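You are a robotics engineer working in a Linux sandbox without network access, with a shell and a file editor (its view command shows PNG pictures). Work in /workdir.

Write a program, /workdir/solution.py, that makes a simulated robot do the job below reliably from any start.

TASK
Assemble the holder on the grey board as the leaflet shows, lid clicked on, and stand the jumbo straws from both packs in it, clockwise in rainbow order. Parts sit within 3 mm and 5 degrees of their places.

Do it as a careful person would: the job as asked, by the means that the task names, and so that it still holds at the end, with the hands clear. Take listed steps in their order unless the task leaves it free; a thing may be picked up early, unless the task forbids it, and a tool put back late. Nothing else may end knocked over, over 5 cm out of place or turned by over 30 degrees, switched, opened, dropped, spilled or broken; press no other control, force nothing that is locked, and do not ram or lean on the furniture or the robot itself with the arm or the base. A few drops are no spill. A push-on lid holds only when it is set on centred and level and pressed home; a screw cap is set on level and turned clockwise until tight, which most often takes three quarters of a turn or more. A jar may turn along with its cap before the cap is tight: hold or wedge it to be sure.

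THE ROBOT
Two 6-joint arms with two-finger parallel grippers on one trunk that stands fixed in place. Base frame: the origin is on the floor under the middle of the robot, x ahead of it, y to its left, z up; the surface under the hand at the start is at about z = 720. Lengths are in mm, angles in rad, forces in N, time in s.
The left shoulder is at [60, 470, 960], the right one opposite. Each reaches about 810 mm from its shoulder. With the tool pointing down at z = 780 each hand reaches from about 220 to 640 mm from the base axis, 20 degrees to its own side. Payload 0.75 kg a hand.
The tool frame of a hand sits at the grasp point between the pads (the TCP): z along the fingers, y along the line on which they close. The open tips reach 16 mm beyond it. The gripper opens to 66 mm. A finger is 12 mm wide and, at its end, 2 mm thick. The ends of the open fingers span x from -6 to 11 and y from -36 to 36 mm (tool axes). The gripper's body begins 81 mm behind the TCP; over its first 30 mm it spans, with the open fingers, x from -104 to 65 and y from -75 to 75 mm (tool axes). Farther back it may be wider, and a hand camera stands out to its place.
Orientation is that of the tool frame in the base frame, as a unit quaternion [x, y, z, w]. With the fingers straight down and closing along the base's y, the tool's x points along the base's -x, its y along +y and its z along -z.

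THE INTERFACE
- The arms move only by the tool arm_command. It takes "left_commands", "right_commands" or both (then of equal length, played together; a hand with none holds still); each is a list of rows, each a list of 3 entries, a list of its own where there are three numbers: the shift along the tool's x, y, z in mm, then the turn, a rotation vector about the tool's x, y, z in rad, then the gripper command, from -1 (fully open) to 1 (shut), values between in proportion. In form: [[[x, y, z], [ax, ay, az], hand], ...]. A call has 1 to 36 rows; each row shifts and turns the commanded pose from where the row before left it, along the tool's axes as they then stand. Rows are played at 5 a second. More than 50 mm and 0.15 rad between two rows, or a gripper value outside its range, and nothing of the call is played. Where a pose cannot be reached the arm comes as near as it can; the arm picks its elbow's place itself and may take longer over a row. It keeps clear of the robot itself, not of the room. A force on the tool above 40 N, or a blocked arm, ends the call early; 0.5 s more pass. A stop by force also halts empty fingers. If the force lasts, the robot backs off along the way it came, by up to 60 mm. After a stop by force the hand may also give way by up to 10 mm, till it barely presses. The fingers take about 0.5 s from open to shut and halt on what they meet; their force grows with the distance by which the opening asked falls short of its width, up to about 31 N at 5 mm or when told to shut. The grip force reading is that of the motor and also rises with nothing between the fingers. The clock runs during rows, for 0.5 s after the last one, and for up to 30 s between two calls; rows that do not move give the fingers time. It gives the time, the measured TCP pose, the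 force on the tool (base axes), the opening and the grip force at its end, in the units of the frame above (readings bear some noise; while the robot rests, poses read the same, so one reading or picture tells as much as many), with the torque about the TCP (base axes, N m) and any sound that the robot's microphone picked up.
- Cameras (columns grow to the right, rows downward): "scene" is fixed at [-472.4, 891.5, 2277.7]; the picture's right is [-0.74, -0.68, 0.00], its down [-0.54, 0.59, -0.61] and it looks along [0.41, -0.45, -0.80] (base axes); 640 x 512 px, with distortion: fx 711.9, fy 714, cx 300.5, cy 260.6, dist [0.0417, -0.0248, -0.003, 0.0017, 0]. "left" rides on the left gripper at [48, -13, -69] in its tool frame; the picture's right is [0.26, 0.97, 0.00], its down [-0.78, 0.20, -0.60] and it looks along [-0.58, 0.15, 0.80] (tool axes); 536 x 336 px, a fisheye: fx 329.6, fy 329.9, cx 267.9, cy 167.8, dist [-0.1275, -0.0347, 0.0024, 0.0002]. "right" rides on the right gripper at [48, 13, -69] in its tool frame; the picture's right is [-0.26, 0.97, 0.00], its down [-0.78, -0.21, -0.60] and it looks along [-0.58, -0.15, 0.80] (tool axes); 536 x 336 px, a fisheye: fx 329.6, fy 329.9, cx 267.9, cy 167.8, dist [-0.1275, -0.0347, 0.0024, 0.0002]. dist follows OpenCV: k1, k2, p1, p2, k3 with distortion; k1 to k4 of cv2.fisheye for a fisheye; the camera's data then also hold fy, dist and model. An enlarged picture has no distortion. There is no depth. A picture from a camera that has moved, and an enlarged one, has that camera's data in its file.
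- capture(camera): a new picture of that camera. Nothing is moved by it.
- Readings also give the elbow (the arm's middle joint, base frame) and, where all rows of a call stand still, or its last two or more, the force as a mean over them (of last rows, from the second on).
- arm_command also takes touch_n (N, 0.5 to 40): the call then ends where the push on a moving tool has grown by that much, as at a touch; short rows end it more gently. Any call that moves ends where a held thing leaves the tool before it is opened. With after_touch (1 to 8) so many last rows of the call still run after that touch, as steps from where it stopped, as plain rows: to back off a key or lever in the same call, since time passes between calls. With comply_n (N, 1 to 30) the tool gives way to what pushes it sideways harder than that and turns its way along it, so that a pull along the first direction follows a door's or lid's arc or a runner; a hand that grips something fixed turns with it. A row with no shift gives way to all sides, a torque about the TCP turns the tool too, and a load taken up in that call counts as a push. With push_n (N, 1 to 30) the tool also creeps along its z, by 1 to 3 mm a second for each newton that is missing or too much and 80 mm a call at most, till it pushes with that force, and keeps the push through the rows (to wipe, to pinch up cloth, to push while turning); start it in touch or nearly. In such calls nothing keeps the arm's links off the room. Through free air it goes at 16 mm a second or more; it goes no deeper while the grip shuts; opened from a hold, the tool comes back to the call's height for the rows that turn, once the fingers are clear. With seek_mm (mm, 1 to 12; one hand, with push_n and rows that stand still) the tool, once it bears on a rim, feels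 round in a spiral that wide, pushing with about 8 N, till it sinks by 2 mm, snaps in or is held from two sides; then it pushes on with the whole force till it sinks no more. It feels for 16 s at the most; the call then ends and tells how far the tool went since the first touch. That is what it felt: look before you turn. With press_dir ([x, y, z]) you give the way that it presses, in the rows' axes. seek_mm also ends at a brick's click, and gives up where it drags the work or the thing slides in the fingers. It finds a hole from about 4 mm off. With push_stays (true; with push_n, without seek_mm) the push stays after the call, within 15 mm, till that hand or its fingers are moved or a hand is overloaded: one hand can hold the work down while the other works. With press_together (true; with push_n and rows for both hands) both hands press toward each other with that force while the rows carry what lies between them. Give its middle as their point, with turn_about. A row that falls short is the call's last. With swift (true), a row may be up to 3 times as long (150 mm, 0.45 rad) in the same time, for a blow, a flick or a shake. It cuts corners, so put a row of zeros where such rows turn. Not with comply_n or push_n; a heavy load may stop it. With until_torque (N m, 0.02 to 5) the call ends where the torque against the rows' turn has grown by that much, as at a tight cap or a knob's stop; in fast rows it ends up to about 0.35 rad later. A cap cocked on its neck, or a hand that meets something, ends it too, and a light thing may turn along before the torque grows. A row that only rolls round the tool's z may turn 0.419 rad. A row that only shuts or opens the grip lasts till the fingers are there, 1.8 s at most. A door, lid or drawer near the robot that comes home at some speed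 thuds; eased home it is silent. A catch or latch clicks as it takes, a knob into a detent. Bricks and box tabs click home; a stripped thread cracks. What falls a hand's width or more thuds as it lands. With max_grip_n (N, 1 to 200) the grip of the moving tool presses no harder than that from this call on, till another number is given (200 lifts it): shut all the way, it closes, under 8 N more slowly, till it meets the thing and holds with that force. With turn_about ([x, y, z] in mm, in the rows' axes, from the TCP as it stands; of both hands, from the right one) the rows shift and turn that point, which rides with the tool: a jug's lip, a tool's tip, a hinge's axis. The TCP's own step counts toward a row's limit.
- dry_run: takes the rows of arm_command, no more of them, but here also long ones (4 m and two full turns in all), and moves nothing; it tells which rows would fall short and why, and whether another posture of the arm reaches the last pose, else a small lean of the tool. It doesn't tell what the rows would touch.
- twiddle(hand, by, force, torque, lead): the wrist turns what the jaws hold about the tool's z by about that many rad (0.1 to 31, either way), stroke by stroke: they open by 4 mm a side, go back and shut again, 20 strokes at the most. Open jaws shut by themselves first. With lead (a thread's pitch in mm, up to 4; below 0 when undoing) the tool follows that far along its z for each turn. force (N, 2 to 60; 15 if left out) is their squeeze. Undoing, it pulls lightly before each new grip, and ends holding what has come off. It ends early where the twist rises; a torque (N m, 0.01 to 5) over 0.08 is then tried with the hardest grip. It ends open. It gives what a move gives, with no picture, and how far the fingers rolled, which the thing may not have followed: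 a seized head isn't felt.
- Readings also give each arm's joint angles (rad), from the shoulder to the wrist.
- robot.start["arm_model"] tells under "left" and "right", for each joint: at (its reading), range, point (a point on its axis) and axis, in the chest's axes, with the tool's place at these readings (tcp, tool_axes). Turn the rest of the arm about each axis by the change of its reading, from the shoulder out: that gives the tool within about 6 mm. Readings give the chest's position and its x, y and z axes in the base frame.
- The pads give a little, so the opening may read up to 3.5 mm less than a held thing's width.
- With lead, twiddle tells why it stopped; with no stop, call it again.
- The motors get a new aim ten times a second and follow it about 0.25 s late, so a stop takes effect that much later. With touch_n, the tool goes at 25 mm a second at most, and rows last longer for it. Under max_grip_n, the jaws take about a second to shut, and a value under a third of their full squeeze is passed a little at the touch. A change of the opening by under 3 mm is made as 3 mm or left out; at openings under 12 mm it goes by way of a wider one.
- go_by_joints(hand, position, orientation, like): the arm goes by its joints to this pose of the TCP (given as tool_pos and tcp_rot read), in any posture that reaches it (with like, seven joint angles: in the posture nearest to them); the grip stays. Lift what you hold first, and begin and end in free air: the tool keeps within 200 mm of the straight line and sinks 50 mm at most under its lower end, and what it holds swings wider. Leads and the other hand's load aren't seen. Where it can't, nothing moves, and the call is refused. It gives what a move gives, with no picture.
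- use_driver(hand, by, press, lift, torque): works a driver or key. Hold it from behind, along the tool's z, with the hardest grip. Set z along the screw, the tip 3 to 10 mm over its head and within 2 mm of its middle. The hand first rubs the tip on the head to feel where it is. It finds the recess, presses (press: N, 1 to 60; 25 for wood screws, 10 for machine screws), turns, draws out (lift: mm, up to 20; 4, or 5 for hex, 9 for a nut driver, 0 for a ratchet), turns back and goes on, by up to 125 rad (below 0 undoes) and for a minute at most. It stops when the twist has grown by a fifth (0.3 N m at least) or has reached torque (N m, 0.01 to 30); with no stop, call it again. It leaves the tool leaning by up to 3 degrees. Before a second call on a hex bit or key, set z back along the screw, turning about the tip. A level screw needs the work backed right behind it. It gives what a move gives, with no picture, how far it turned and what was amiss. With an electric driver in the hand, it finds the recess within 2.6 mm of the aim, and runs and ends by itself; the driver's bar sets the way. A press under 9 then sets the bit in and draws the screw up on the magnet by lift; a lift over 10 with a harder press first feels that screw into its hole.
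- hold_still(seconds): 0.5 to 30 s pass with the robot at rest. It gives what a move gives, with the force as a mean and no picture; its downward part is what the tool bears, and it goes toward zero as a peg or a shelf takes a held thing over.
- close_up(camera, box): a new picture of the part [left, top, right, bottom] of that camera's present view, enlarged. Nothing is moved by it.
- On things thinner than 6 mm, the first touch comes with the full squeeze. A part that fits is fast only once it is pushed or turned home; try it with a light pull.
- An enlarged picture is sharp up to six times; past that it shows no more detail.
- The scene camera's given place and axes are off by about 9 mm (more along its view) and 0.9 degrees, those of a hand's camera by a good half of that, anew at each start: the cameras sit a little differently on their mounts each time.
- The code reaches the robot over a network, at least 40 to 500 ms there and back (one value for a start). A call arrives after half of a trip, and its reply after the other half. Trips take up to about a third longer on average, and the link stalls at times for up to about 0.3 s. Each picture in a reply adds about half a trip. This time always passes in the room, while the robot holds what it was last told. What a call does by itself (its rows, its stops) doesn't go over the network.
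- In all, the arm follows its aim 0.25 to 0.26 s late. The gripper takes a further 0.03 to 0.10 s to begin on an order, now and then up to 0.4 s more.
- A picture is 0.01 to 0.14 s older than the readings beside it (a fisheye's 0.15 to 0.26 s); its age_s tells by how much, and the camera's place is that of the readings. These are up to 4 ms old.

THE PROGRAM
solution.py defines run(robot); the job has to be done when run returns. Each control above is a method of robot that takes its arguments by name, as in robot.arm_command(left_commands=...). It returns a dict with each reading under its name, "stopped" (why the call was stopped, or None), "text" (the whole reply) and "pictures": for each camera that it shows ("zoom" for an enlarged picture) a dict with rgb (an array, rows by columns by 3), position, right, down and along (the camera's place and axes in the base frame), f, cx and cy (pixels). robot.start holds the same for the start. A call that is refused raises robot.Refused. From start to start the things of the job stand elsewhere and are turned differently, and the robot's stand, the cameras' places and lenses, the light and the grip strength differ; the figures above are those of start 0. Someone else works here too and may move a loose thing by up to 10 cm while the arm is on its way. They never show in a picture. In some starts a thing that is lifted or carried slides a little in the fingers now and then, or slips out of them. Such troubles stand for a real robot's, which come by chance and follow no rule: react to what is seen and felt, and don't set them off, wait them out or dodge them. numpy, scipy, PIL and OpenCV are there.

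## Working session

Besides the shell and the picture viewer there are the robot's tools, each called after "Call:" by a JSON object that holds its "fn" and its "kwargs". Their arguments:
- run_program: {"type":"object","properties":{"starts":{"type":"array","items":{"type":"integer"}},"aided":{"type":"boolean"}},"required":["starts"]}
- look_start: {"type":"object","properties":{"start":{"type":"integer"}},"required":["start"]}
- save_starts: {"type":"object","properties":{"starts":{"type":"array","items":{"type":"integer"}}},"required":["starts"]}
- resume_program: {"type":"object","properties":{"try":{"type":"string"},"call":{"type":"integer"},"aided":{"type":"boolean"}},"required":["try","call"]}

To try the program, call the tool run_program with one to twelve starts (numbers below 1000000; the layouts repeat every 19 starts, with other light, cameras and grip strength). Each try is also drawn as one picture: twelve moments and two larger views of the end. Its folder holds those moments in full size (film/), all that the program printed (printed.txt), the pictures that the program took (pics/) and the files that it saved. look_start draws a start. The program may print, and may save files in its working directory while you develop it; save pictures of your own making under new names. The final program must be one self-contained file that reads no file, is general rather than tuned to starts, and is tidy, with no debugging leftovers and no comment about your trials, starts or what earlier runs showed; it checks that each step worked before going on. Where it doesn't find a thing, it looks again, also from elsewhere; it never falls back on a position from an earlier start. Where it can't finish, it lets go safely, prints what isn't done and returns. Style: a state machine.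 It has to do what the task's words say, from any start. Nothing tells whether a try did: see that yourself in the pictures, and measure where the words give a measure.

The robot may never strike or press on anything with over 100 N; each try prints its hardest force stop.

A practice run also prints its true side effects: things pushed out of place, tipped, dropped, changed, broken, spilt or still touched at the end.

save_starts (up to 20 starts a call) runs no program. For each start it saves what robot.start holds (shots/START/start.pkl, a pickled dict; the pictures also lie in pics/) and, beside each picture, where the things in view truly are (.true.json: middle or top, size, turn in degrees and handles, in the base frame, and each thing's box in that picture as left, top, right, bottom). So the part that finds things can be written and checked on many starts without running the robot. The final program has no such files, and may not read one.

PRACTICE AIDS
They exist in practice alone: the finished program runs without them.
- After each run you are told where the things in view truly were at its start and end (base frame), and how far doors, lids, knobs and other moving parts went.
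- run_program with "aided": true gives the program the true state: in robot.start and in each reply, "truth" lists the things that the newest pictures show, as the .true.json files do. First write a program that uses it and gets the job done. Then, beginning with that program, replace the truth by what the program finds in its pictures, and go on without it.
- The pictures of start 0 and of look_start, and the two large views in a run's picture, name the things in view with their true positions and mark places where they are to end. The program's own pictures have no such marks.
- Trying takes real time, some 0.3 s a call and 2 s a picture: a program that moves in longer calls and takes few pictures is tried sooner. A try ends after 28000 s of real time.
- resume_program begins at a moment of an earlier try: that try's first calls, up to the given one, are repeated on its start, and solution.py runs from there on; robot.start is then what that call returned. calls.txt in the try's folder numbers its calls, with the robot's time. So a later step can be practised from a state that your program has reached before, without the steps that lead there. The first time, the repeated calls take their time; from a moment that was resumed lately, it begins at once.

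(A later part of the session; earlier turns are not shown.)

Call:
{"fn": "run_program", "kwargs": {"starts": [51,42,54,44,48,49,21,22,26,33,34,37]}}

```text
start 51: the program ran to its end; ended at 2301 s after 1139 calls; force stops 0; side effects: none; picture: runs/031_start51/film.png
truly, at the start (base frame, mm): straw holder middle [509.0, 66.0, 778.0], turned -92.0 degrees; drain insert middle [505.0, -69.0, 770.0], turned -92.0 degrees; jumbo straw middle [448.0, 427.0, 737.0], turned 82.0 degrees; jumbo straw middle [476.0, 423.0, 737.0], turned 82.0 degrees; jumbo straw middle [503.0, 419.0, 737.0], turned 82.0 degrees; jumbo straw middle [531.0, 415.0, 737.0], turned 82.0 degrees; jumbo straw middle [559.0, 412.0, 737.0], turned 82.0 degrees; jumbo straw middle [587.0, 408.0, 737.0], turned 82.0 degrees; jumbo straw middle [503.0, -277.0, 737.0], turned -107.0 degrees; jumbo straw middle [530.0, -285.0, 737.0], turned -107.0 degrees; jumbo straw middle [557.0, -293.0, 737.0], turned -107.0 degrees; jumbo straw middle [583.0, -301.0, 737.0], turned -107.0 degrees; jumbo straw middle [610.0, -309.0, 737.0], turned -107.0 degrees; jumbo straw middle [637.0, -317.0, 737.0], turned -107.0 degrees; holder lid middle [513.0, 203.0, 746.0], turned -92.0 degrees; parts board middle [509.0, 66.0, 723.0], turned -92.0 degrees
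truly, at the end (base frame, mm): straw holder middle [508.0, 66.0, 778.0], turned -92.0 degrees; drain insert middle [509.0, 65.0, 775.0], turned -122.0 degrees; jumbo straw middle [489.0, 35.0, 844.0], turned -1.0 degrees; jumbo straw middle [527.0, 97.0, 844.0], turned -79.0 degrees; jumbo straw middle [544.0, 65.0, 844.0], turned -80.0 degrees; jumbo straw middle [471.0, 67.0, 844.0], turned -80.0 degrees; jumbo straw middle [526.0, 34.0, 844.0], turned 0.0 degrees; jumbo straw middle [491.0, 97.0, 844.0], turned -80.0 degrees; jumbo straw middle [476.0, 85.0, 844.0], turned 89.0 degrees; jumbo straw middle [538.0, 48.0, 844.0], turned 81.0 degrees; jumbo straw middle [510.0, 103.0, 844.0], turned 30.0 degrees; jumbo straw middle [476.0, 48.0, 844.0], turned 109.0 degrees; jumbo straw middle [540.0, 83.0, 844.0], turned 41.0 degrees; jumbo straw middle [508.0, 30.0, 844.0], turned 21.0 degrees; holder lid middle [508.0, 66.0, 844.0], turned -91.0 degrees; straw pack middle [520.0, 437.0, 735.0], turned -98.0 degrees
Setback: the red straw of the right pack does not go into its hole
Setback: the orange straw of the right pack does not go into its hole
Setback: the blue straw of the right pack sticks in it
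Setback: the purple straw of the right pack does not go into its hole
Setback: the purple straw of the right pack does not go into its hole
Setback: the purple straw of the right pack does not go into its hole
Done.
calls 1139 pictures 176 time 2084

start 42: the program ran to its end; ended at 787 s after 397 calls; force stops 0; side effects: none; picture: runs/031_start42/film.png
truly, at the start (base frame, mm): straw holder middle [500.0, -51.0, 778.0], turned -89.0 degrees; drain insert middle [503.0, -186.0, 770.0], turned -89.0 degrees; jumbo straw middle [478.0, 287.0, 737.0], turned 89.0 degrees; jumbo straw middle [506.0, 287.0, 737.0], turned 89.0 degrees; jumbo straw middle [534.0, 286.0, 737.0], turned 89.0 degrees; jumbo straw middle [562.0, 286.0, 737.0], turned 89.0 degrees; jumbo straw middle [590.0, 285.0, 737.0], turned 89.0 degrees; jumbo straw middle [618.0, 285.0, 737.0], turned 89.0 degrees; jumbo straw middle [480.0, -411.0, 737.0], turned -88.0 degrees; jumbo straw middle [508.0, -410.0, 737.0], turned -88.0 degrees; jumbo straw middle [536.0, -409.0, 737.0], turned -88.0 degrees; jumbo straw middle [564.0, -408.0, 737.0], turned -88.0 degrees; jumbo straw middle [592.0, -407.0, 737.0], turned -88.0 degrees; jumbo straw middle [620.0, -406.0, 737.0], turned -88.0 degrees; holder lid middle [497.0, 86.0, 746.0], turned -89.0 degrees; parts board middle [500.0, -51.0, 723.0], turned -89.0 degrees
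truly, at the end (base frame, mm): straw holder middle [500.0, -51.0, 778.0], turned -89.0 degrees; drain insert middle [499.0, -51.0, 775.0], turned -89.0 degrees; jumbo straw middle [444.0, 343.0, 737.0], turned -130.0 degrees; jumbo straw middle [469.0, 328.0, 737.0], turned 71.0 degrees; jumbo straw middle [536.0, -51.0, 844.0], turned -100.0 degrees; jumbo straw middle [521.0, 306.0, 737.0], turned 41.0 degrees; jumbo straw middle [547.0, 295.0, 737.0], turned -22.0 degrees; jumbo straw middle [572.0, 284.0, 737.0], turned -20.0 degrees; jumbo straw middle [480.0, -411.0, 737.0], turned -86.0 degrees; jumbo straw middle [531.0, -69.0, 844.0], turned 80.0 degrees; jumbo straw middle [536.0, -409.0, 737.0], turned -86.0 degrees; jumbo straw middle [564.0, -408.0, 737.0], turned -86.0 degrees; jumbo straw middle [592.0, -407.0, 737.0], turned -86.0 degrees; jumbo straw middle [620.0, -406.0, 737.0], turned -86.0 degrees; holder lid middle [500.0, -51.0, 844.0], turned -89.0 degrees; straw pack middle [515.0, 330.0, 735.0], turned -114.0 degrees
Setback: the orange straw of the left pack is not seen where it lay
Setback: the orange straw of the left pack is not seen where it lay
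Setback: the orange straw of the left pack is not seen where it lay
Setback: the orange straw of the left pack is not seen where it lay
Setback: the orange straw of the left pack is not seen where it lay
Setback: the orange straw of the left pack is not seen where it lay
Setback: the orange straw of the left pack is not seen where it lay
Setback: the orange straw of the left pack is not seen where it lay
Setback: the orange straw of the left pack is not seen where it lay
Not done: orange straw of the left pack, orange straw of the right pack, yellow straw of the left pack, yellow straw of the right pack, green straw of the left pack, green straw of the right pack, blue straw of the left pack, blue straw of the right pack, purple straw of the left pack, purple straw of the right pack
calls 397 pictures 82 time 674

start 54: the program ran to its end; ended at 1747 s after 913 calls; force stops 0; side effects: none; picture: runs/031_start54/film.png
truly, at the start (base frame, mm): straw holder middle [300.0, -66.0, 778.0], turned -89.0 degrees; drain insert middle [302.0, -201.0, 770.0], turned -89.0 degrees; jumbo straw middle [286.0, 291.0, 737.0], turned 105.0 degrees; jumbo straw middle [313.0, 298.0, 737.0], turned 105.0 degrees; jumbo straw middle [340.0, 306.0, 737.0], turned 105.0 degrees; jumbo straw middle [367.0, 313.0, 737.0], turned 105.0 degrees; jumbo straw middle [394.0, 320.0, 737.0], turned 105.0 degrees; jumbo straw middle [421.0, 328.0, 737.0], turned 105.0 degrees; jumbo straw middle [262.0, -395.0, 737.0], turned -97.0 degrees; jumbo straw middle [290.0, -398.0, 737.0], turned -97.0 degrees; jumbo straw middle [318.0, -402.0, 737.0], turned -97.0 degrees; jumbo straw middle [345.0, -405.0, 737.0], turned -97.0 degrees; jumbo straw middle [373.0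, -408.0, 737.0], turned -97.0 degrees; jumbo straw middle [401.0, -412.0, 737.0], turned -97.0 degrees; holder lid middle [297.0, 71.0, 746.0], turned -89.0 degrees; straw holder leaflet middle [525.0, -50.0, 853.0], turned -90.0 degrees
truly, at the end (base frame, mm): straw holder middle [300.0, -66.0, 778.0], turned -89.0 degrees; drain insert middle [299.0, -66.0, 775.0], turned -89.0 degrees; jumbo straw middle [282.0, -97.0, 844.0], turned -110.0 degrees; jumbo straw middle [316.0, -34.0, 844.0], turned -99.0 degrees; jumbo straw middle [336.0, -65.0, 844.0], turned -100.0 degrees; jumbo straw middle [263.0, -66.0, 844.0], turned -110.0 degrees; jumbo straw middle [318.0, -97.0, 844.0], turned -109.0 degrees; jumbo straw middle [281.0, -35.0, 844.0], turned -120.0 degrees; jumbo straw middle [267.0, -48.0, 844.0], turned 90.0 degrees; jumbo straw middle [331.0, -84.0, 844.0], turned 69.0 degrees; jumbo straw middle [299.0, -31.0, 844.0], turned 100.0 degrees; jumbo straw middle [268.0, -85.0, 844.0], turned 100.0 degrees; jumbo straw middle [330.0, -47.0, 844.0], turned 101.0 degrees; jumbo straw middle [300.0, -103.0, 844.0], turned 100.0 degrees; holder lid middle [300.0, -66.0, 844.0], turned -89.0 degrees; straw pack middle [318.0, -441.0, 735.0], turned -87.0 degrees
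Done.
calls 913 pictures 156 time 1654

start 44: the program ran to its end; ended at 1652 s after 926 calls; force stops 0; side effects: none; picture: runs/031_start44/film.png
truly, at the start (base frame, mm): straw holder middle [315.0, 12.0, 778.0], turned -93.0 degrees; drain insert middle [308.0, -122.0, 770.0], turned -93.0 degrees; jumbo straw middle [266.0, 341.0, 737.0], turned 102.0 degrees; jumbo straw middle [293.0, 347.0, 737.0], turned 102.0 degrees; jumbo straw middle [321.0, 353.0, 737.0], turned 102.0 degrees; jumbo straw middle [348.0, 358.0, 737.0], turned 102.0 degrees; jumbo straw middle [375.0, 364.0, 737.0], turned 102.0 degrees; jumbo straw middle [403.0, 370.0, 737.0], turned 102.0 degrees; jumbo straw middle [321.0, -313.0, 737.0], turned -108.0 degrees; jumbo straw middle [348.0, -321.0, 737.0], turned -108.0 degrees; jumbo straw middle [374.0, -330.0, 737.0], turned -108.0 degrees; jumbo straw middle [401.0, -338.0, 737.0], turned -108.0 degrees; jumbo straw middle [428.0, -347.0, 737.0], turned -108.0 degrees; jumbo straw middle [454.0, -355.0, 737.0], turned -108.0 degrees; holder lid middle [321.0, 149.0, 746.0], turned -93.0 degrees; straw holder leaflet middle [525.0, 0.0, 853.0], turned -90.0 degrees
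truly, at the end (base frame, mm): straw holder middle [313.0, 14.0, 778.0], turned -93.0 degrees; drain insert middle [313.0, 14.0, 775.0], turned -96.0 degrees; jumbo straw middle [293.0, -16.0, 844.0], turned -90.0 degrees; jumbo straw middle [332.0, 44.0, 844.0], turned -101.0 degrees; jumbo straw middle [349.0, 11.0, 844.0], turned -101.0 degrees; jumbo straw middle [278.0, 16.0, 844.0], turned -111.0 degrees; jumbo straw middle [329.0, -18.0, 844.0], turned -111.0 degrees; jumbo straw middle [296.0, 46.0, 844.0], turned -100.0 degrees; jumbo straw middle [283.0, 34.0, 844.0], turned 100.0 degrees; jumbo straw middle [343.0, -6.0, 844.0], turned 101.0 degrees; jumbo straw middle [315.0, 50.0, 844.0], turned 111.0 degrees; jumbo straw middle [281.0, -4.0, 844.0], turned 112.0 degrees; jumbo straw middle [345.0, 29.0, 844.0], turned 110.0 degrees; jumbo straw middle [311.0, -23.0, 844.0], turned 117.0 degrees; holder lid middle [313.0, 14.0, 844.0], turned -93.0 degrees; straw pack middle [316.0, 393.0, 735.0], turned -89.0 degrees
Done.
calls 926 pictures 156 time 1586

start 48: the program ran to its end; ended at 1764 s after 883 calls; force stops 0; side effects: none; picture: runs/031_start48/film.png
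truly, at the start (base frame, mm): straw holder middle [297.0, 86.0, 778.0], turned -89.0 degrees; drain insert middle [300.0, -49.0, 770.0], turned -89.0 degrees; jumbo straw middle [284.0, 426.0, 737.0], turned 99.0 degrees; jumbo straw middle [312.0, 430.0, 737.0], turned 99.0 degrees; jumbo straw middle [339.0, 435.0, 737.0], turned 99.0 degrees; jumbo straw middle [367.0, 439.0, 737.0], turned 99.0 degrees; jumbo straw middle [394.0, 444.0, 737.0], turned 99.0 degrees; jumbo straw middle [422.0, 448.0, 737.0], turned 99.0 degrees; jumbo straw middle [310.0, -232.0, 737.0], turned -95.0 degrees; jumbo straw middle [338.0, -235.0, 737.0], turned -95.0 degrees; jumbo straw middle [366.0, -238.0, 737.0], turned -95.0 degrees; jumbo straw middle [394.0, -240.0, 737.0], turned -95.0 degrees; jumbo straw middle [422.0, -243.0, 737.0], turned -95.0 degrees; jumbo straw middle [449.0, -246.0, 737.0], turned -95.0 degrees; holder lid middle [295.0, 223.0, 746.0], turned -89.0 degrees; straw holder leaflet middle [525.0, 100.0, 853.0], turned -90.0 degrees
truly, at the end (base frame, mm): straw holder middle [297.0, 87.0, 778.0], turned -89.0 degrees; drain insert middle [298.0, 88.0, 775.0], turned -88.0 degrees; jumbo straw middle [281.0, 56.0, 844.0], turned -90.0 degrees; jumbo straw middle [314.0, 119.0, 844.0], turned -89.0 degrees; jumbo straw middle [333.0, 88.0, 844.0], turned -100.0 degrees; jumbo straw middle [261.0, 86.0, 844.0], turned -99.0 degrees; jumbo straw middle [315.0, 57.0, 844.0], turned -99.0 degrees; jumbo straw middle [277.0, 118.0, 844.0], turned -105.0 degrees; jumbo straw middle [266.0, 104.0, 844.0], turned 100.0 degrees; jumbo straw middle [329.0, 69.0, 844.0], turned 110.0 degrees; jumbo straw middle [296.0, 124.0, 844.0], turned 111.0 degrees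; jumbo straw middle [266.0, 69.0, 844.0], turned 111.0 degrees; jumbo straw middle [328.0, 106.0, 844.0], turned 111.0 degrees; jumbo straw middle [297.0, 50.0, 844.0], turned 119.0 degrees; holder lid middle [297.0, 87.0, 844.0], turned -89.0 degrees; straw pack middle [325.0, 465.0, 735.0], turned -93.0 degrees
Done.
calls 883 pictures 157 time 1634

start 49: the program ran to its end; ended at 2031 s after 913 calls; force stops 0; side effects: none; picture: runs/031_start49/film.png
truly, at the start (base frame, mm): straw holder middle [298.0, -16.0, 778.0], turned -92.0 degrees; drain insert middle [292.0, -151.0, 770.0], turned -92.0 degrees; jumbo straw middle [278.0, 306.0, 737.0], turned 109.0 degrees; jumbo straw middle [304.0, 315.0, 737.0], turned 109.0 degrees; jumbo straw middle [331.0, 324.0, 737.0], turned 109.0 degrees; jumbo straw middle [357.0, 333.0, 737.0], turned 109.0 degrees; jumbo straw middle [384.0, 342.0, 737.0], turned 109.0 degrees; jumbo straw middle [410.0, 351.0, 737.0], turned 109.0 degrees; jumbo straw middle [285.0, -355.0, 737.0], turned -91.0 degrees; jumbo straw middle [313.0, -356.0, 737.0], turned -91.0 degrees; jumbo straw middle [341.0, -356.0, 737.0], turned -91.0 degrees; jumbo straw middle [369.0, -357.0, 737.0], turned -91.0 degrees; jumbo straw middle [397.0, -358.0, 737.0], turned -91.0 degrees; jumbo straw middle [425.0, -358.0, 737.0], turned -91.0 degrees; holder lid middle [303.0, 120.0, 746.0], turned -92.0 degrees; straw holder leaflet middle [525.0, 0.0, 853.0], turned -90.0 degrees
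truly, at the end (base frame, mm): straw holder middle [298.0, -16.0, 778.0], turned -92.0 degrees; drain insert middle [298.0, -17.0, 775.0], turned -93.0 degrees; jumbo straw middle [278.0, -46.0, 844.0], turned -102.0 degrees; jumbo straw middle [317.0, 13.0, 844.0], turned -100.0 degrees; jumbo straw middle [334.0, -18.0, 844.0], turned -100.0 degrees; jumbo straw middle [261.0, -15.0, 844.0], turned -111.0 degrees; jumbo straw middle [314.0, -49.0, 844.0], turned -111.0 degrees; jumbo straw middle [281.0, 16.0, 844.0], turned -111.0 degrees; jumbo straw middle [267.0, 4.0, 844.0], turned 90.0 degrees; jumbo straw middle [328.0, -35.0, 844.0], turned 89.0 degrees; jumbo straw middle [299.0, 20.0, 844.0], turned 100.0 degrees; jumbo straw middle [266.0, -33.0, 844.0], turned 100.0 degrees; jumbo straw middle [330.0, 0.0, 844.0], turned 100.0 degrees; jumbo straw middle [296.0, -53.0, 844.0], turned 100.0 degrees; holder lid middle [298.0, -16.0, 844.0], turned -92.0 degrees; straw pack middle [335.0, -393.0, 735.0], turned -82.0 degrees
Done.
calls 913 pictures 155 time 1829

start 21: the program ran to its end; ended at 1802 s after 957 calls; force stops 0; side effects: none; picture: runs/031_start21/film.png
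truly, at the start (base frame, mm): straw holder middle [479.0, 69.0, 778.0], turned -91.0 degrees; drain insert middle [477.0, -66.0, 770.0], turned -91.0 degrees; jumbo straw middle [431.0, 421.0, 737.0], turned 79.0 degrees; jumbo straw middle [459.0, 416.0, 737.0], turned 79.0 degrees; jumbo straw middle [486.0, 410.0, 737.0], turned 79.0 degrees; jumbo straw middle [514.0, 405.0, 737.0], turned 79.0 degrees; jumbo straw middle [541.0, 400.0, 737.0], turned 79.0 degrees; jumbo straw middle [569.0, 395.0, 737.0], turned 79.0 degrees; jumbo straw middle [395.0, -322.0, 737.0], turned -86.0 degrees; jumbo straw middle [423.0, -320.0, 737.0], turned -86.0 degrees; jumbo straw middle [451.0, -318.0, 737.0], turned -86.0 degrees; jumbo straw middle [479.0, -316.0, 737.0], turned -86.0 degrees; jumbo straw middle [507.0, -315.0, 737.0], turned -86.0 degrees; jumbo straw middle [535.0, -313.0, 737.0], turned -86.0 degrees; holder lid middle [480.0, 206.0, 746.0], turned -91.0 degrees; straw pack middle [504.0, 427.0, 735.0], turned -101.0 degrees
truly, at the end (base frame, mm): straw holder middle [479.0, 69.0, 778.0], turned -91.0 degrees; drain insert middle [478.0, 69.0, 775.0], turned -90.0 degrees; jumbo straw middle [459.0, 38.0, 844.0], turned 0.0 degrees; jumbo straw middle [497.0, 100.0, 844.0], turned -80.0 degrees; jumbo straw middle [515.0, 69.0, 844.0], turned -1.0 degrees; jumbo straw middle [442.0, 69.0, 844.0], turned -81.0 degrees; jumbo straw middle [496.0, 37.0, 844.0], turned -11.0 degrees; jumbo straw middle [461.0, 100.0, 844.0], turned -81.0 degrees; jumbo straw middle [448.0, 87.0, 844.0], turned 21.0 degrees; jumbo straw middle [509.0, 51.0, 844.0], turned 79.0 degrees; jumbo straw middle [480.0, 106.0, 844.0], turned 79.0 degrees; jumbo straw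 middle [448.0, 51.0, 844.0], turned 10.0 degrees; jumbo straw middle [510.0, 86.0, 844.0], turned 29.0 degrees; jumbo straw middle [479.0, 32.0, 844.0], turned 12.0 degrees; holder lid middle [479.0, 69.0, 844.0], turned -91.0 degrees; straw pack middle [467.0, -330.0, 735.0], turned -85.0 degrees
Setback: the blue straw of the right pack does not go into its hole
Setback: the purple straw of the right pack does not go into its hole
Done.
calls 957 pictures 160 time 1687

start 22: the program ran to its end; ended at 1927 s after 900 calls; force stops 0; side effects: none; picture: runs/031_start22/film.png
truly, at the start (base frame, mm): straw holder middle [302.0, 11.0, 778.0], turned -87.0 degrees; drain insert middle [308.0, -124.0, 770.0], turned -87.0 degrees; jumbo straw middle [294.0, 376.0, 737.0], turned 91.0 degrees; jumbo straw middle [322.0, 377.0, 737.0], turned 91.0 degrees; jumbo straw middle [350.0, 377.0, 737.0], turned 91.0 degrees; jumbo straw middle [378.0, 378.0, 737.0], turned 91.0 degrees; jumbo straw middle [406.0, 378.0, 737.0], turned 91.0 degrees; jumbo straw middle [434.0, 379.0, 737.0], turned 91.0 degrees; jumbo straw middle [310.0, -343.0, 737.0], turned -107.0 degrees; jumbo straw middle [337.0, -351.0, 737.0], turned -107.0 degrees; jumbo straw middle [363.0, -359.0, 737.0], turned -107.0 degrees; jumbo straw middle [390.0, -368.0, 737.0], turned -107.0 degrees; jumbo straw middle [417.0, -376.0, 737.0], turned -107.0 degrees; jumbo straw middle [444.0, -385.0, 737.0], turned -107.0 degrees; holder lid middle [296.0, 147.0, 746.0], turned -87.0 degrees; straw holder leaflet middle [525.0, 0.0, 853.0], turned -90.0 degrees
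truly, at the end (base frame, mm): straw holder middle [301.0, 11.0, 778.0], turned -87.0 degrees; drain insert middle [300.0, 11.0, 775.0], turned -87.0 degrees; jumbo straw middle [284.0, -20.0, 844.0], turned -86.0 degrees; jumbo straw middle [317.0, 42.0, 844.0], turned -100.0 degrees; jumbo straw middle [336.0, 13.0, 844.0], turned -99.0 degrees; jumbo straw middle [265.0, 8.0, 844.0], turned -109.0 degrees; jumbo straw middle [319.0, -19.0, 844.0], turned -110.0 degrees; jumbo straw middle [281.0, 41.0, 844.0], turned -121.0 degrees; jumbo straw middle [268.0, 27.0, 844.0], turned 92.0 degrees; jumbo straw middle [333.0, -7.0, 844.0], turned 101.0 degrees; jumbo straw middle [300.0, 46.0, 844.0], turned 110.0 degrees; jumbo straw middle [270.0, -9.0, 844.0], turned 110.0 degrees; jumbo straw middle [331.0, 30.0, 844.0], turned 100.0 degrees; jumbo straw middle [302.0, -26.0, 844.0], turned 100.0 degrees; holder lid middle [301.0, 11.0, 844.0], turned -87.0 degrees; straw pack middle [345.0, 397.0, 735.0], turned -95.0 degrees
Setback: the yellow straw of the left pack does not go into its hole
Done.
calls 900 pictures 161 time 1770

start 26: the program ran to its end; ended at 1617 s after 909 calls; force stops 0; side effects: none; picture: runs/031_start26/film.png
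truly, at the start (base frame, mm): straw holder middle [470.0, -40.0, 778.0], turned -92.0 degrees; drain insert middle [465.0, -175.0, 770.0], turned -92.0 degrees; jumbo straw middle [425.0, 309.0, 737.0], turned 88.0 degrees; jumbo straw middle [453.0, 308.0, 737.0], turned 88.0 degrees; jumbo straw middle [481.0, 307.0, 737.0], turned 88.0 degrees; jumbo straw middle [509.0, 306.0, 737.0], turned 88.0 degrees; jumbo straw middle [537.0, 306.0, 737.0], turned 88.0 degrees; jumbo straw middle [565.0, 305.0, 737.0], turned 88.0 degrees; jumbo straw middle [417.0, -418.0, 737.0], turned -87.0 degrees; jumbo straw middle [445.0, -417.0, 737.0], turned -87.0 degrees; jumbo straw middle [473.0, -416.0, 737.0], turned -87.0 degrees; jumbo straw middle [501.0, -414.0, 737.0], turned -87.0 degrees; jumbo straw middle [529.0, -413.0, 737.0], turned -87.0 degrees; jumbo straw middle [557.0, -412.0, 737.0], turned -87.0 degrees; holder lid middle [474.0, 97.0, 746.0], turned -92.0 degrees; parts board middle [470.0, -40.0, 723.0], turned -92.0 degrees
truly, at the end (base frame, mm): straw holder middle [469.0, -39.0, 778.0], turned -92.0 degrees; drain insert middle [470.0, -40.0, 775.0], turned -92.0 degrees; jumbo straw middle [451.0, -70.0, 844.0], turned -11.0 degrees; jumbo straw middle [489.0, -8.0, 844.0], turned -90.0 degrees; jumbo straw middle [506.0, -40.0, 844.0], turned -90.0 degrees; jumbo straw middle [432.0, -39.0, 844.0], turned -90.0 degrees; jumbo straw middle [487.0, -70.0, 844.0], turned -31.0 degrees; jumbo straw middle [452.0, -7.0, 844.0], turned -90.0 degrees; jumbo straw middle [439.0, -21.0, 844.0], turned 10.0 degrees; jumbo straw middle [500.0, -59.0, 844.0], turned 90.0 degrees; jumbo straw middle [470.0, -4.0, 844.0], turned 0.0 degrees; jumbo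 straw middle [437.0, -56.0, 844.0], turned 90.0 degrees; jumbo straw middle [502.0, -23.0, 844.0], turned 90.0 degrees; jumbo straw middle [468.0, -76.0, 844.0], turned 20.0 degrees; holder lid middle [469.0, -40.0, 844.0], turned -92.0 degrees; straw pack middle [472.0, 356.0, 735.0], turned -108.0 degrees
Done.
calls 909 pictures 153 time 1497

start 33: the program ran to its end; ended at 1764 s after 954 calls; force stops 0; side effects: none; picture: runs/031_start33/film.png
truly, at the start (base frame, mm): straw holder middle [412.0, -51.0, 778.0], turned -89.0 degrees; drain insert middle [414.0, -186.0, 770.0], turned -89.0 degrees; jumbo straw middle [360.0, 322.0, 737.0], turned 92.0 degrees; jumbo straw middle [388.0, 322.0, 737.0], turned 92.0 degrees; jumbo straw middle [416.0, 323.0, 737.0], turned 92.0 degrees; jumbo straw middle [444.0, 324.0, 737.0], turned 92.0 degrees; jumbo straw middle [472.0, 325.0, 737.0], turned 92.0 degrees; jumbo straw middle [500.0, 326.0, 737.0], turned 92.0 degrees; jumbo straw middle [452.0, -420.0, 737.0], turned -84.0 degrees; jumbo straw middle [480.0, -417.0, 737.0], turned -84.0 degrees; jumbo straw middle [507.0, -414.0, 737.0], turned -84.0 degrees; jumbo straw middle [535.0, -411.0, 737.0], turned -84.0 degrees; jumbo straw middle [563.0, -409.0, 737.0], turned -84.0 degrees; jumbo straw middle [591.0, -406.0, 737.0], turned -84.0 degrees; holder lid middle [411.0, 86.0, 746.0], turned -89.0 degrees; parts board middle [412.0, -51.0, 723.0], turned -89.0 degrees
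truly, at the end (base frame, mm): straw holder middle [412.0, -52.0, 778.0], turned -90.0 degrees; drain insert middle [413.0, -52.0, 775.0], turned -89.0 degrees; jumbo straw middle [394.0, -83.0, 844.0], turned -20.0 degrees; jumbo straw middle [431.0, -21.0, 844.0], turned -10.0 degrees; jumbo straw middle [448.0, -52.0, 844.0], turned -9.0 degrees; jumbo straw middle [376.0, -53.0, 844.0], turned -99.0 degrees; jumbo straw middle [431.0, -82.0, 844.0], turned -9.0 degrees; jumbo straw middle [393.0, -21.0, 844.0], turned -98.0 degrees; jumbo straw middle [381.0, -34.0, 844.0], turned 11.0 degrees; jumbo straw middle [443.0, -70.0, 844.0], turned 92.0 degrees; jumbo straw middle [413.0, -16.0, 844.0], turned 71.0 degrees; jumbo straw middle [381.0, -71.0, 844.0], turned 11.0 degrees; jumbo straw middle [444.0, -34.0, 844.0], turned 1.0 degrees; jumbo straw middle [413.0, -88.0, 844.0], turned 12.0 degrees; holder lid middle [412.0, -52.0, 844.0], turned -90.0 degrees; straw pack middle [416.0, 349.0, 735.0], turned -100.0 degrees
Setback: the blue straw of the left pack does not go into its hole
Done.
calls 954 pictures 159 time 1648

start 34: the program ran to its end; ended at 1740 s after 908 calls; force stops 0; side effects: none; picture: runs/031_start34/film.png
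truly, at the start (base frame, mm): straw holder middle [453.0, 34.0, 778.0], turned -88.0 degrees; drain insert middle [457.0, -101.0, 770.0], turned -88.0 degrees; jumbo straw middle [430.0, 413.0, 737.0], turned 102.0 degrees; jumbo straw middle [458.0, 420.0, 737.0], turned 102.0 degrees; jumbo straw middle [485.0, 426.0, 737.0], turned 102.0 degrees; jumbo straw middle [512.0, 432.0, 737.0], turned 102.0 degrees; jumbo straw middle [540.0, 438.0, 737.0], turned 102.0 degrees; jumbo straw middle [567.0, 444.0, 737.0], turned 102.0 degrees; jumbo straw middle [492.0, -329.0, 737.0], turned -73.0 degrees; jumbo straw middle [519.0, -320.0, 737.0], turned -73.0 degrees; jumbo straw middle [545.0, -312.0, 737.0], turned -73.0 degrees; jumbo straw middle [572.0, -304.0, 737.0], turned -73.0 degrees; jumbo straw middle [599.0, -296.0, 737.0], turned -73.0 degrees; jumbo straw middle [626.0, -288.0, 737.0], turned -73.0 degrees; holder lid middle [449.0, 171.0, 746.0], turned -88.0 degrees; parts board middle [453.0, 34.0, 723.0], turned -88.0 degrees
truly, at the end (base frame, mm): straw holder middle [453.0, 34.0, 778.0], turned -88.0 degrees; drain insert middle [454.0, 34.0, 775.0], turned -89.0 degrees; jumbo straw middle [436.0, 3.0, 844.0], turned -9.0 degrees; jumbo straw middle [469.0, 66.0, 844.0], turned -89.0 degrees; jumbo straw middle [489.0, 36.0, 844.0], turned -89.0 degrees; jumbo straw middle [416.0, 33.0, 844.0], turned -89.0 degrees; jumbo straw middle [471.0, 4.0, 844.0], turned 1.0 degrees; jumbo straw middle [434.0, 65.0, 844.0], turned -20.0 degrees; jumbo straw middle [421.0, 51.0, 844.0], turned 11.0 degrees; jumbo straw middle [484.0, 16.0, 844.0], turned 90.0 degrees; jumbo straw middle [451.0, 69.0, 844.0], turned 10.0 degrees; jumbo straw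 middle [422.0, 14.0, 844.0], turned 10.0 degrees; jumbo straw middle [484.0, 54.0, 844.0], turned 11.0 degrees; jumbo straw middle [454.0, -3.0, 844.0], turned 11.0 degrees; holder lid middle [453.0, 34.0, 844.0], turned -88.0 degrees; straw pack middle [472.0, 457.0, 735.0], turned -89.0 degrees
Done.
calls 908 pictures 153 time 1581

start 37: the program ran to its end; ended at 1676 s after 900 calls; force stops 0; side effects: none; picture: runs/031_start37/film.png
truly, at the start (base frame, mm): straw holder middle [316.0, 90.0, 778.0], turned -88.0 degrees; drain insert middle [321.0, -45.0, 770.0], turned -88.0 degrees; jumbo straw middle [245.0, 479.0, 737.0], turned 90.0 degrees; jumbo straw middle [273.0, 479.0, 737.0], turned 90.0 degrees; jumbo straw middle [301.0, 480.0, 737.0], turned 90.0 degrees; jumbo straw middle [329.0, 480.0, 737.0], turned 90.0 degrees; jumbo straw middle [357.0, 480.0, 737.0], turned 90.0 degrees; jumbo straw middle [385.0, 480.0, 737.0], turned 90.0 degrees; jumbo straw middle [340.0, -248.0, 737.0], turned -85.0 degrees; jumbo straw middle [368.0, -246.0, 737.0], turned -85.0 degrees; jumbo straw middle [396.0, -243.0, 737.0], turned -85.0 degrees; jumbo straw middle [424.0, -241.0, 737.0], turned -85.0 degrees; jumbo straw middle [452.0, -238.0, 737.0], turned -85.0 degrees; jumbo straw middle [479.0, -236.0, 737.0], turned -85.0 degrees; holder lid middle [311.0, 227.0, 746.0], turned -88.0 degrees; straw holder leaflet middle [525.0, 100.0, 853.0], turned -90.0 degrees
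truly, at the end (base frame, mm): straw holder middle [315.0, 90.0, 778.0], turned -88.0 degrees; drain insert middle [314.0, 90.0, 775.0], turned -89.0 degrees; jumbo straw middle [297.0, 58.0, 844.0], turned -83.0 degrees; jumbo straw middle [332.0, 121.0, 844.0], turned -90.0 degrees; jumbo straw middle [350.0, 91.0, 844.0], turned -90.0 degrees; jumbo straw middle [278.0, 89.0, 844.0], turned -100.0 degrees; jumbo straw middle [333.0, 60.0, 844.0], turned -20.0 degrees; jumbo straw middle [296.0, 121.0, 844.0], turned -90.0 degrees; jumbo straw middle [284.0, 107.0, 844.0], turned 101.0 degrees; jumbo straw middle [346.0, 74.0, 844.0], turned 100.0 degrees; jumbo straw middle [312.0, 126.0, 844.0], turned 111.0 degrees; jumbo straw middle [283.0, 71.0, 844.0], turned 111.0 degrees; jumbo straw middle [345.0, 109.0, 844.0], turned 111.0 degrees; jumbo straw middle [315.0, 53.0, 844.0], turned 121.0 degrees; holder lid middle [315.0, 90.0, 844.0], turned -88.0 degrees; straw pack middle [315.0, 499.0, 735.0], turned -90.0 degrees
Done.
calls 900 pictures 156 time 1575
```

```bash
cd /workdir; wc -l src/*.py; ls runs | tail -15; cat lg.sh; W=220 ./lg.sh 031_start42 slide_pack 70
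```

```text
  157 src/a_geom.py
  191 src/b_arm.py
  243 src/c_vision.py
  344 src/d_things.py
  196 src/e_plan.py
  703 src/f_job.py
 1834 total
028_start35
029_start35
030_start35
031_start21
031_start22
031_start26
031_start33
031_start34
031_start37
031_start42
031_start44
031_start48
031_start49
031_start51
031_start54
#!/bin/bash
# lg.sh run [from-pattern] [lines]
grep -v "^  File\|^    " /workdir/runs/$1/log.txt | cut -c1-${W:-170} | sed -n "/${2:-== choose}/,\$p" | head -${3:-60}
[308] == slide_pack orange straw of the left pack t=561
[311]   fit/lying_straw v[64] share 0.99 n 78 off [-0.  -0.   0.  -0.  -0.3  0.1]
[314]   settle True in 0: [ 0.2  0.  -0.7] -> [ 0.2  0.  -0.7]
[315]   settle True in 0: [0.8 0.4 0.1] -> [0.8 0.4 0.1]
[316]   settle True in 0: [-0.6 -0.8 -0.1] -> [-0.6 -0.8 -0.1]
[318]   settle True in 0: [0.8 0.9 0. ] -> [0.8 0.9 0. ]
[319]   settle True in 0: [ 1.1  0.1 -0.4] -> [ 1.1  0.1 -0.4]
[320]   settle True in 0: [-0.3  1.4 -0.4] -> [-0.3  1.4 -0.4]
[321]   settle True in 0: [ 0.4  0.5 -0.6] -> [ 0.4  0.5 -0.6]
[324] == grip_straw orange straw of the left pack t=593
[327]   v65 left left pack: ok share 0.84 n 337 at [474.  217.5 736.4] off [ 0.6 -0.3  0.9  2.7  0.9 -0.6]
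[327]   fit/lying_straw v[65] share 0.97 n 77 off [-0.1 -0.   0.  -0.   0.3 -1.6]
[330]   fit/lying_straw v[66] share 0.43 n 34 off [-1.5 -0.   0.  -0.   1.1  1. ]
[330]   SETBACK the orange straw of the left pack is not seen where it lay
[330] == recover orange straw of the left pack t=600
[332] == choose orange straw of the left pack t=601
[332] == grip_straw orange straw of the left pack t=601
[335]   v67 left left pack: ok share 0.85 n 345 at [474.1 217.6 736.4] off [ 0.6 -0.3  0.   0.1 -0.2 -0.6]
[335]   fit/lying_straw v[67] share 0.97 n 77 off [-0.1  0.  -0.  -0.   0.3 -1.6]
[338]   fit/lying_straw v[68] share 0.49 n 38 off [-1.6  0.  -0.  -0.   0.8  0.8]
[338]   SETBACK the orange straw of the left pack is not seen where it lay
[338] == recover orange straw of the left pack t=609
[340] == choose orange straw of the left pack t=610
[340] == grip_straw orange straw of the left pack t=610
[343]   v69 left left pack: ok share 0.86 n 338 at [474.1 216.7 735.9] off [ 0.9 -0.4 -0.1 -0.8 -0.3 -1.1]
[343]   fit/lying_straw v[69] share 0.97 n 76 off [ 0.   0.  -0.  -0.   0.5 -0.4]
[346]   fit/lying_straw v[70] share 0.44 n 35 off [-1.5 -0.   0.   0.   0.7  1.4]
[346]   SETBACK the orange straw of the left pack is not seen where it lay
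[346] == recover orange straw of the left pack t=617
[348] == choose orange straw of the left pack t=619
[348] == grip_straw orange straw of the left pack t=619
[351]   v71 left left pack: ok share 0.84 n 341 at [474.3 217.7 736.3] off [ 0.6 -0.3  0.1  0.9  0.2 -0.7]
[351]   fit/lying_straw v[71] share 0.97 n 77 off [-0.1  0.  -0.  -0.   0.3 -1.6]
[354]   fit/lying_straw v[72] share 0.46 n 36 off [-1.5 -0.   0.  -0.   1.   0.8]
[354]   SETBACK the orange straw of the left pack is not seen where it lay
[354] == recover orange straw of the left pack t=626
[356] == choose orange straw of the left pack t=627
[356] == grip_straw orange straw of the left pack t=627
[359]   v73 left left pack: ok share 0.86 n 341 at [474.  216.7 735.9] off [ 0.8 -0.5 -0.2 -1.  -0.2 -1.1]
[359]   fit/lying_straw v[73] share 0.95 n 74 off [ 0.1  0.   0.  -0.   0.8 -0.3]
[362]   fit/lying_straw v[74] share 0.45 n 35 off [-1.6 -0.  -0.  -0.   1.   0.2]
[362]   SETBACK the orange straw of the left pack is not seen where it lay
[362] == recover orange straw of the left pack t=635
[364] == choose orange straw of the left pack t=636
[364] == grip_straw orange straw of the left pack t=636
[367]   v75 left left pack: ok share 0.87 n 343 at [474.1 217.7 735.2] off [ 0.5 -0.5  0.1  0.9  0.4 -1.8]
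[367]   fit/lying_straw v[75] share 0.99 n 77 off [ 0.2 -0.  -0.  -0.   0.6 -1.2]
[370]   fit/lying_straw v[76] share 0.47 n 37 off [-1.6 -0.   0.  -0.   0.9  0.9]
[370]   SETBACK the orange straw of the left pack is not seen where it lay
[370] == recover orange straw of the left pack t=643
[372] == choose orange straw of the left pack t=644
[372] == grip_straw orange straw of the left pack t=644
[375]   v77 left left pack: ok share 0.84 n 341 at [473.8 217.2 736.8] off [ 1.1 -0.2  0.2 -0.5  0.  -0.2]
[375]   fit/lying_straw v[77] share 0.99 n 78 off [-0.  -0.  -0.  -0.   0.2 -1.3]
[378]   fit/lying_straw v[78] share 0.44 n 34 off [-1.8  0.  -0.  -0.   0.6 -0.7]
[378]   SETBACK the orange straw of the left pack is not seen where it lay
[378] == recover orange straw of the left pack t=653
[380] == choose orange straw of the left pack t=654
[380] == grip_straw orange straw of the left pack t=654
[383]   v79 left left pack: ok share 0.84 n 342 at [473.9 217.4 736.1] off [ 0.5 -0.3 -0.2  0.2 -0.  -0.9]
[383]   fit/lying_straw v[79] share 0.97 n 77 off [-0.   0.  -0.  -0.   0.2 -1.7]
[386]   fit/lying_straw v[80] share 0.47 n 37 off [-1.5 -0.   0.  -0.   1.   1. ]
[386]   SETBACK the orange straw of the left pack is not seen where it lay
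[386] == recover orange straw of the left pack t=660
[388] == choose orange straw of the left pack t=662
[388] == grip_straw orange straw of the left pack t=662
[391]   v81 left left pack: ok share 0.83 n 338 at [474.  217.5 736.2] off [ 0.6 -0.2  0.1  0.  -0.1 -0.8]
[391]   fit/lying_straw v[81] share 0.97 n 77 off [-0.   0.  -0.  -0.   0.3 -1.7]
[394]   fit/lying_straw v[82] share 0.49 n 39 off [-1.5 -0.   0.  -0.   1.   1. ]
[394]   SETBACK the orange straw of the left pack is not seen where it lay
```

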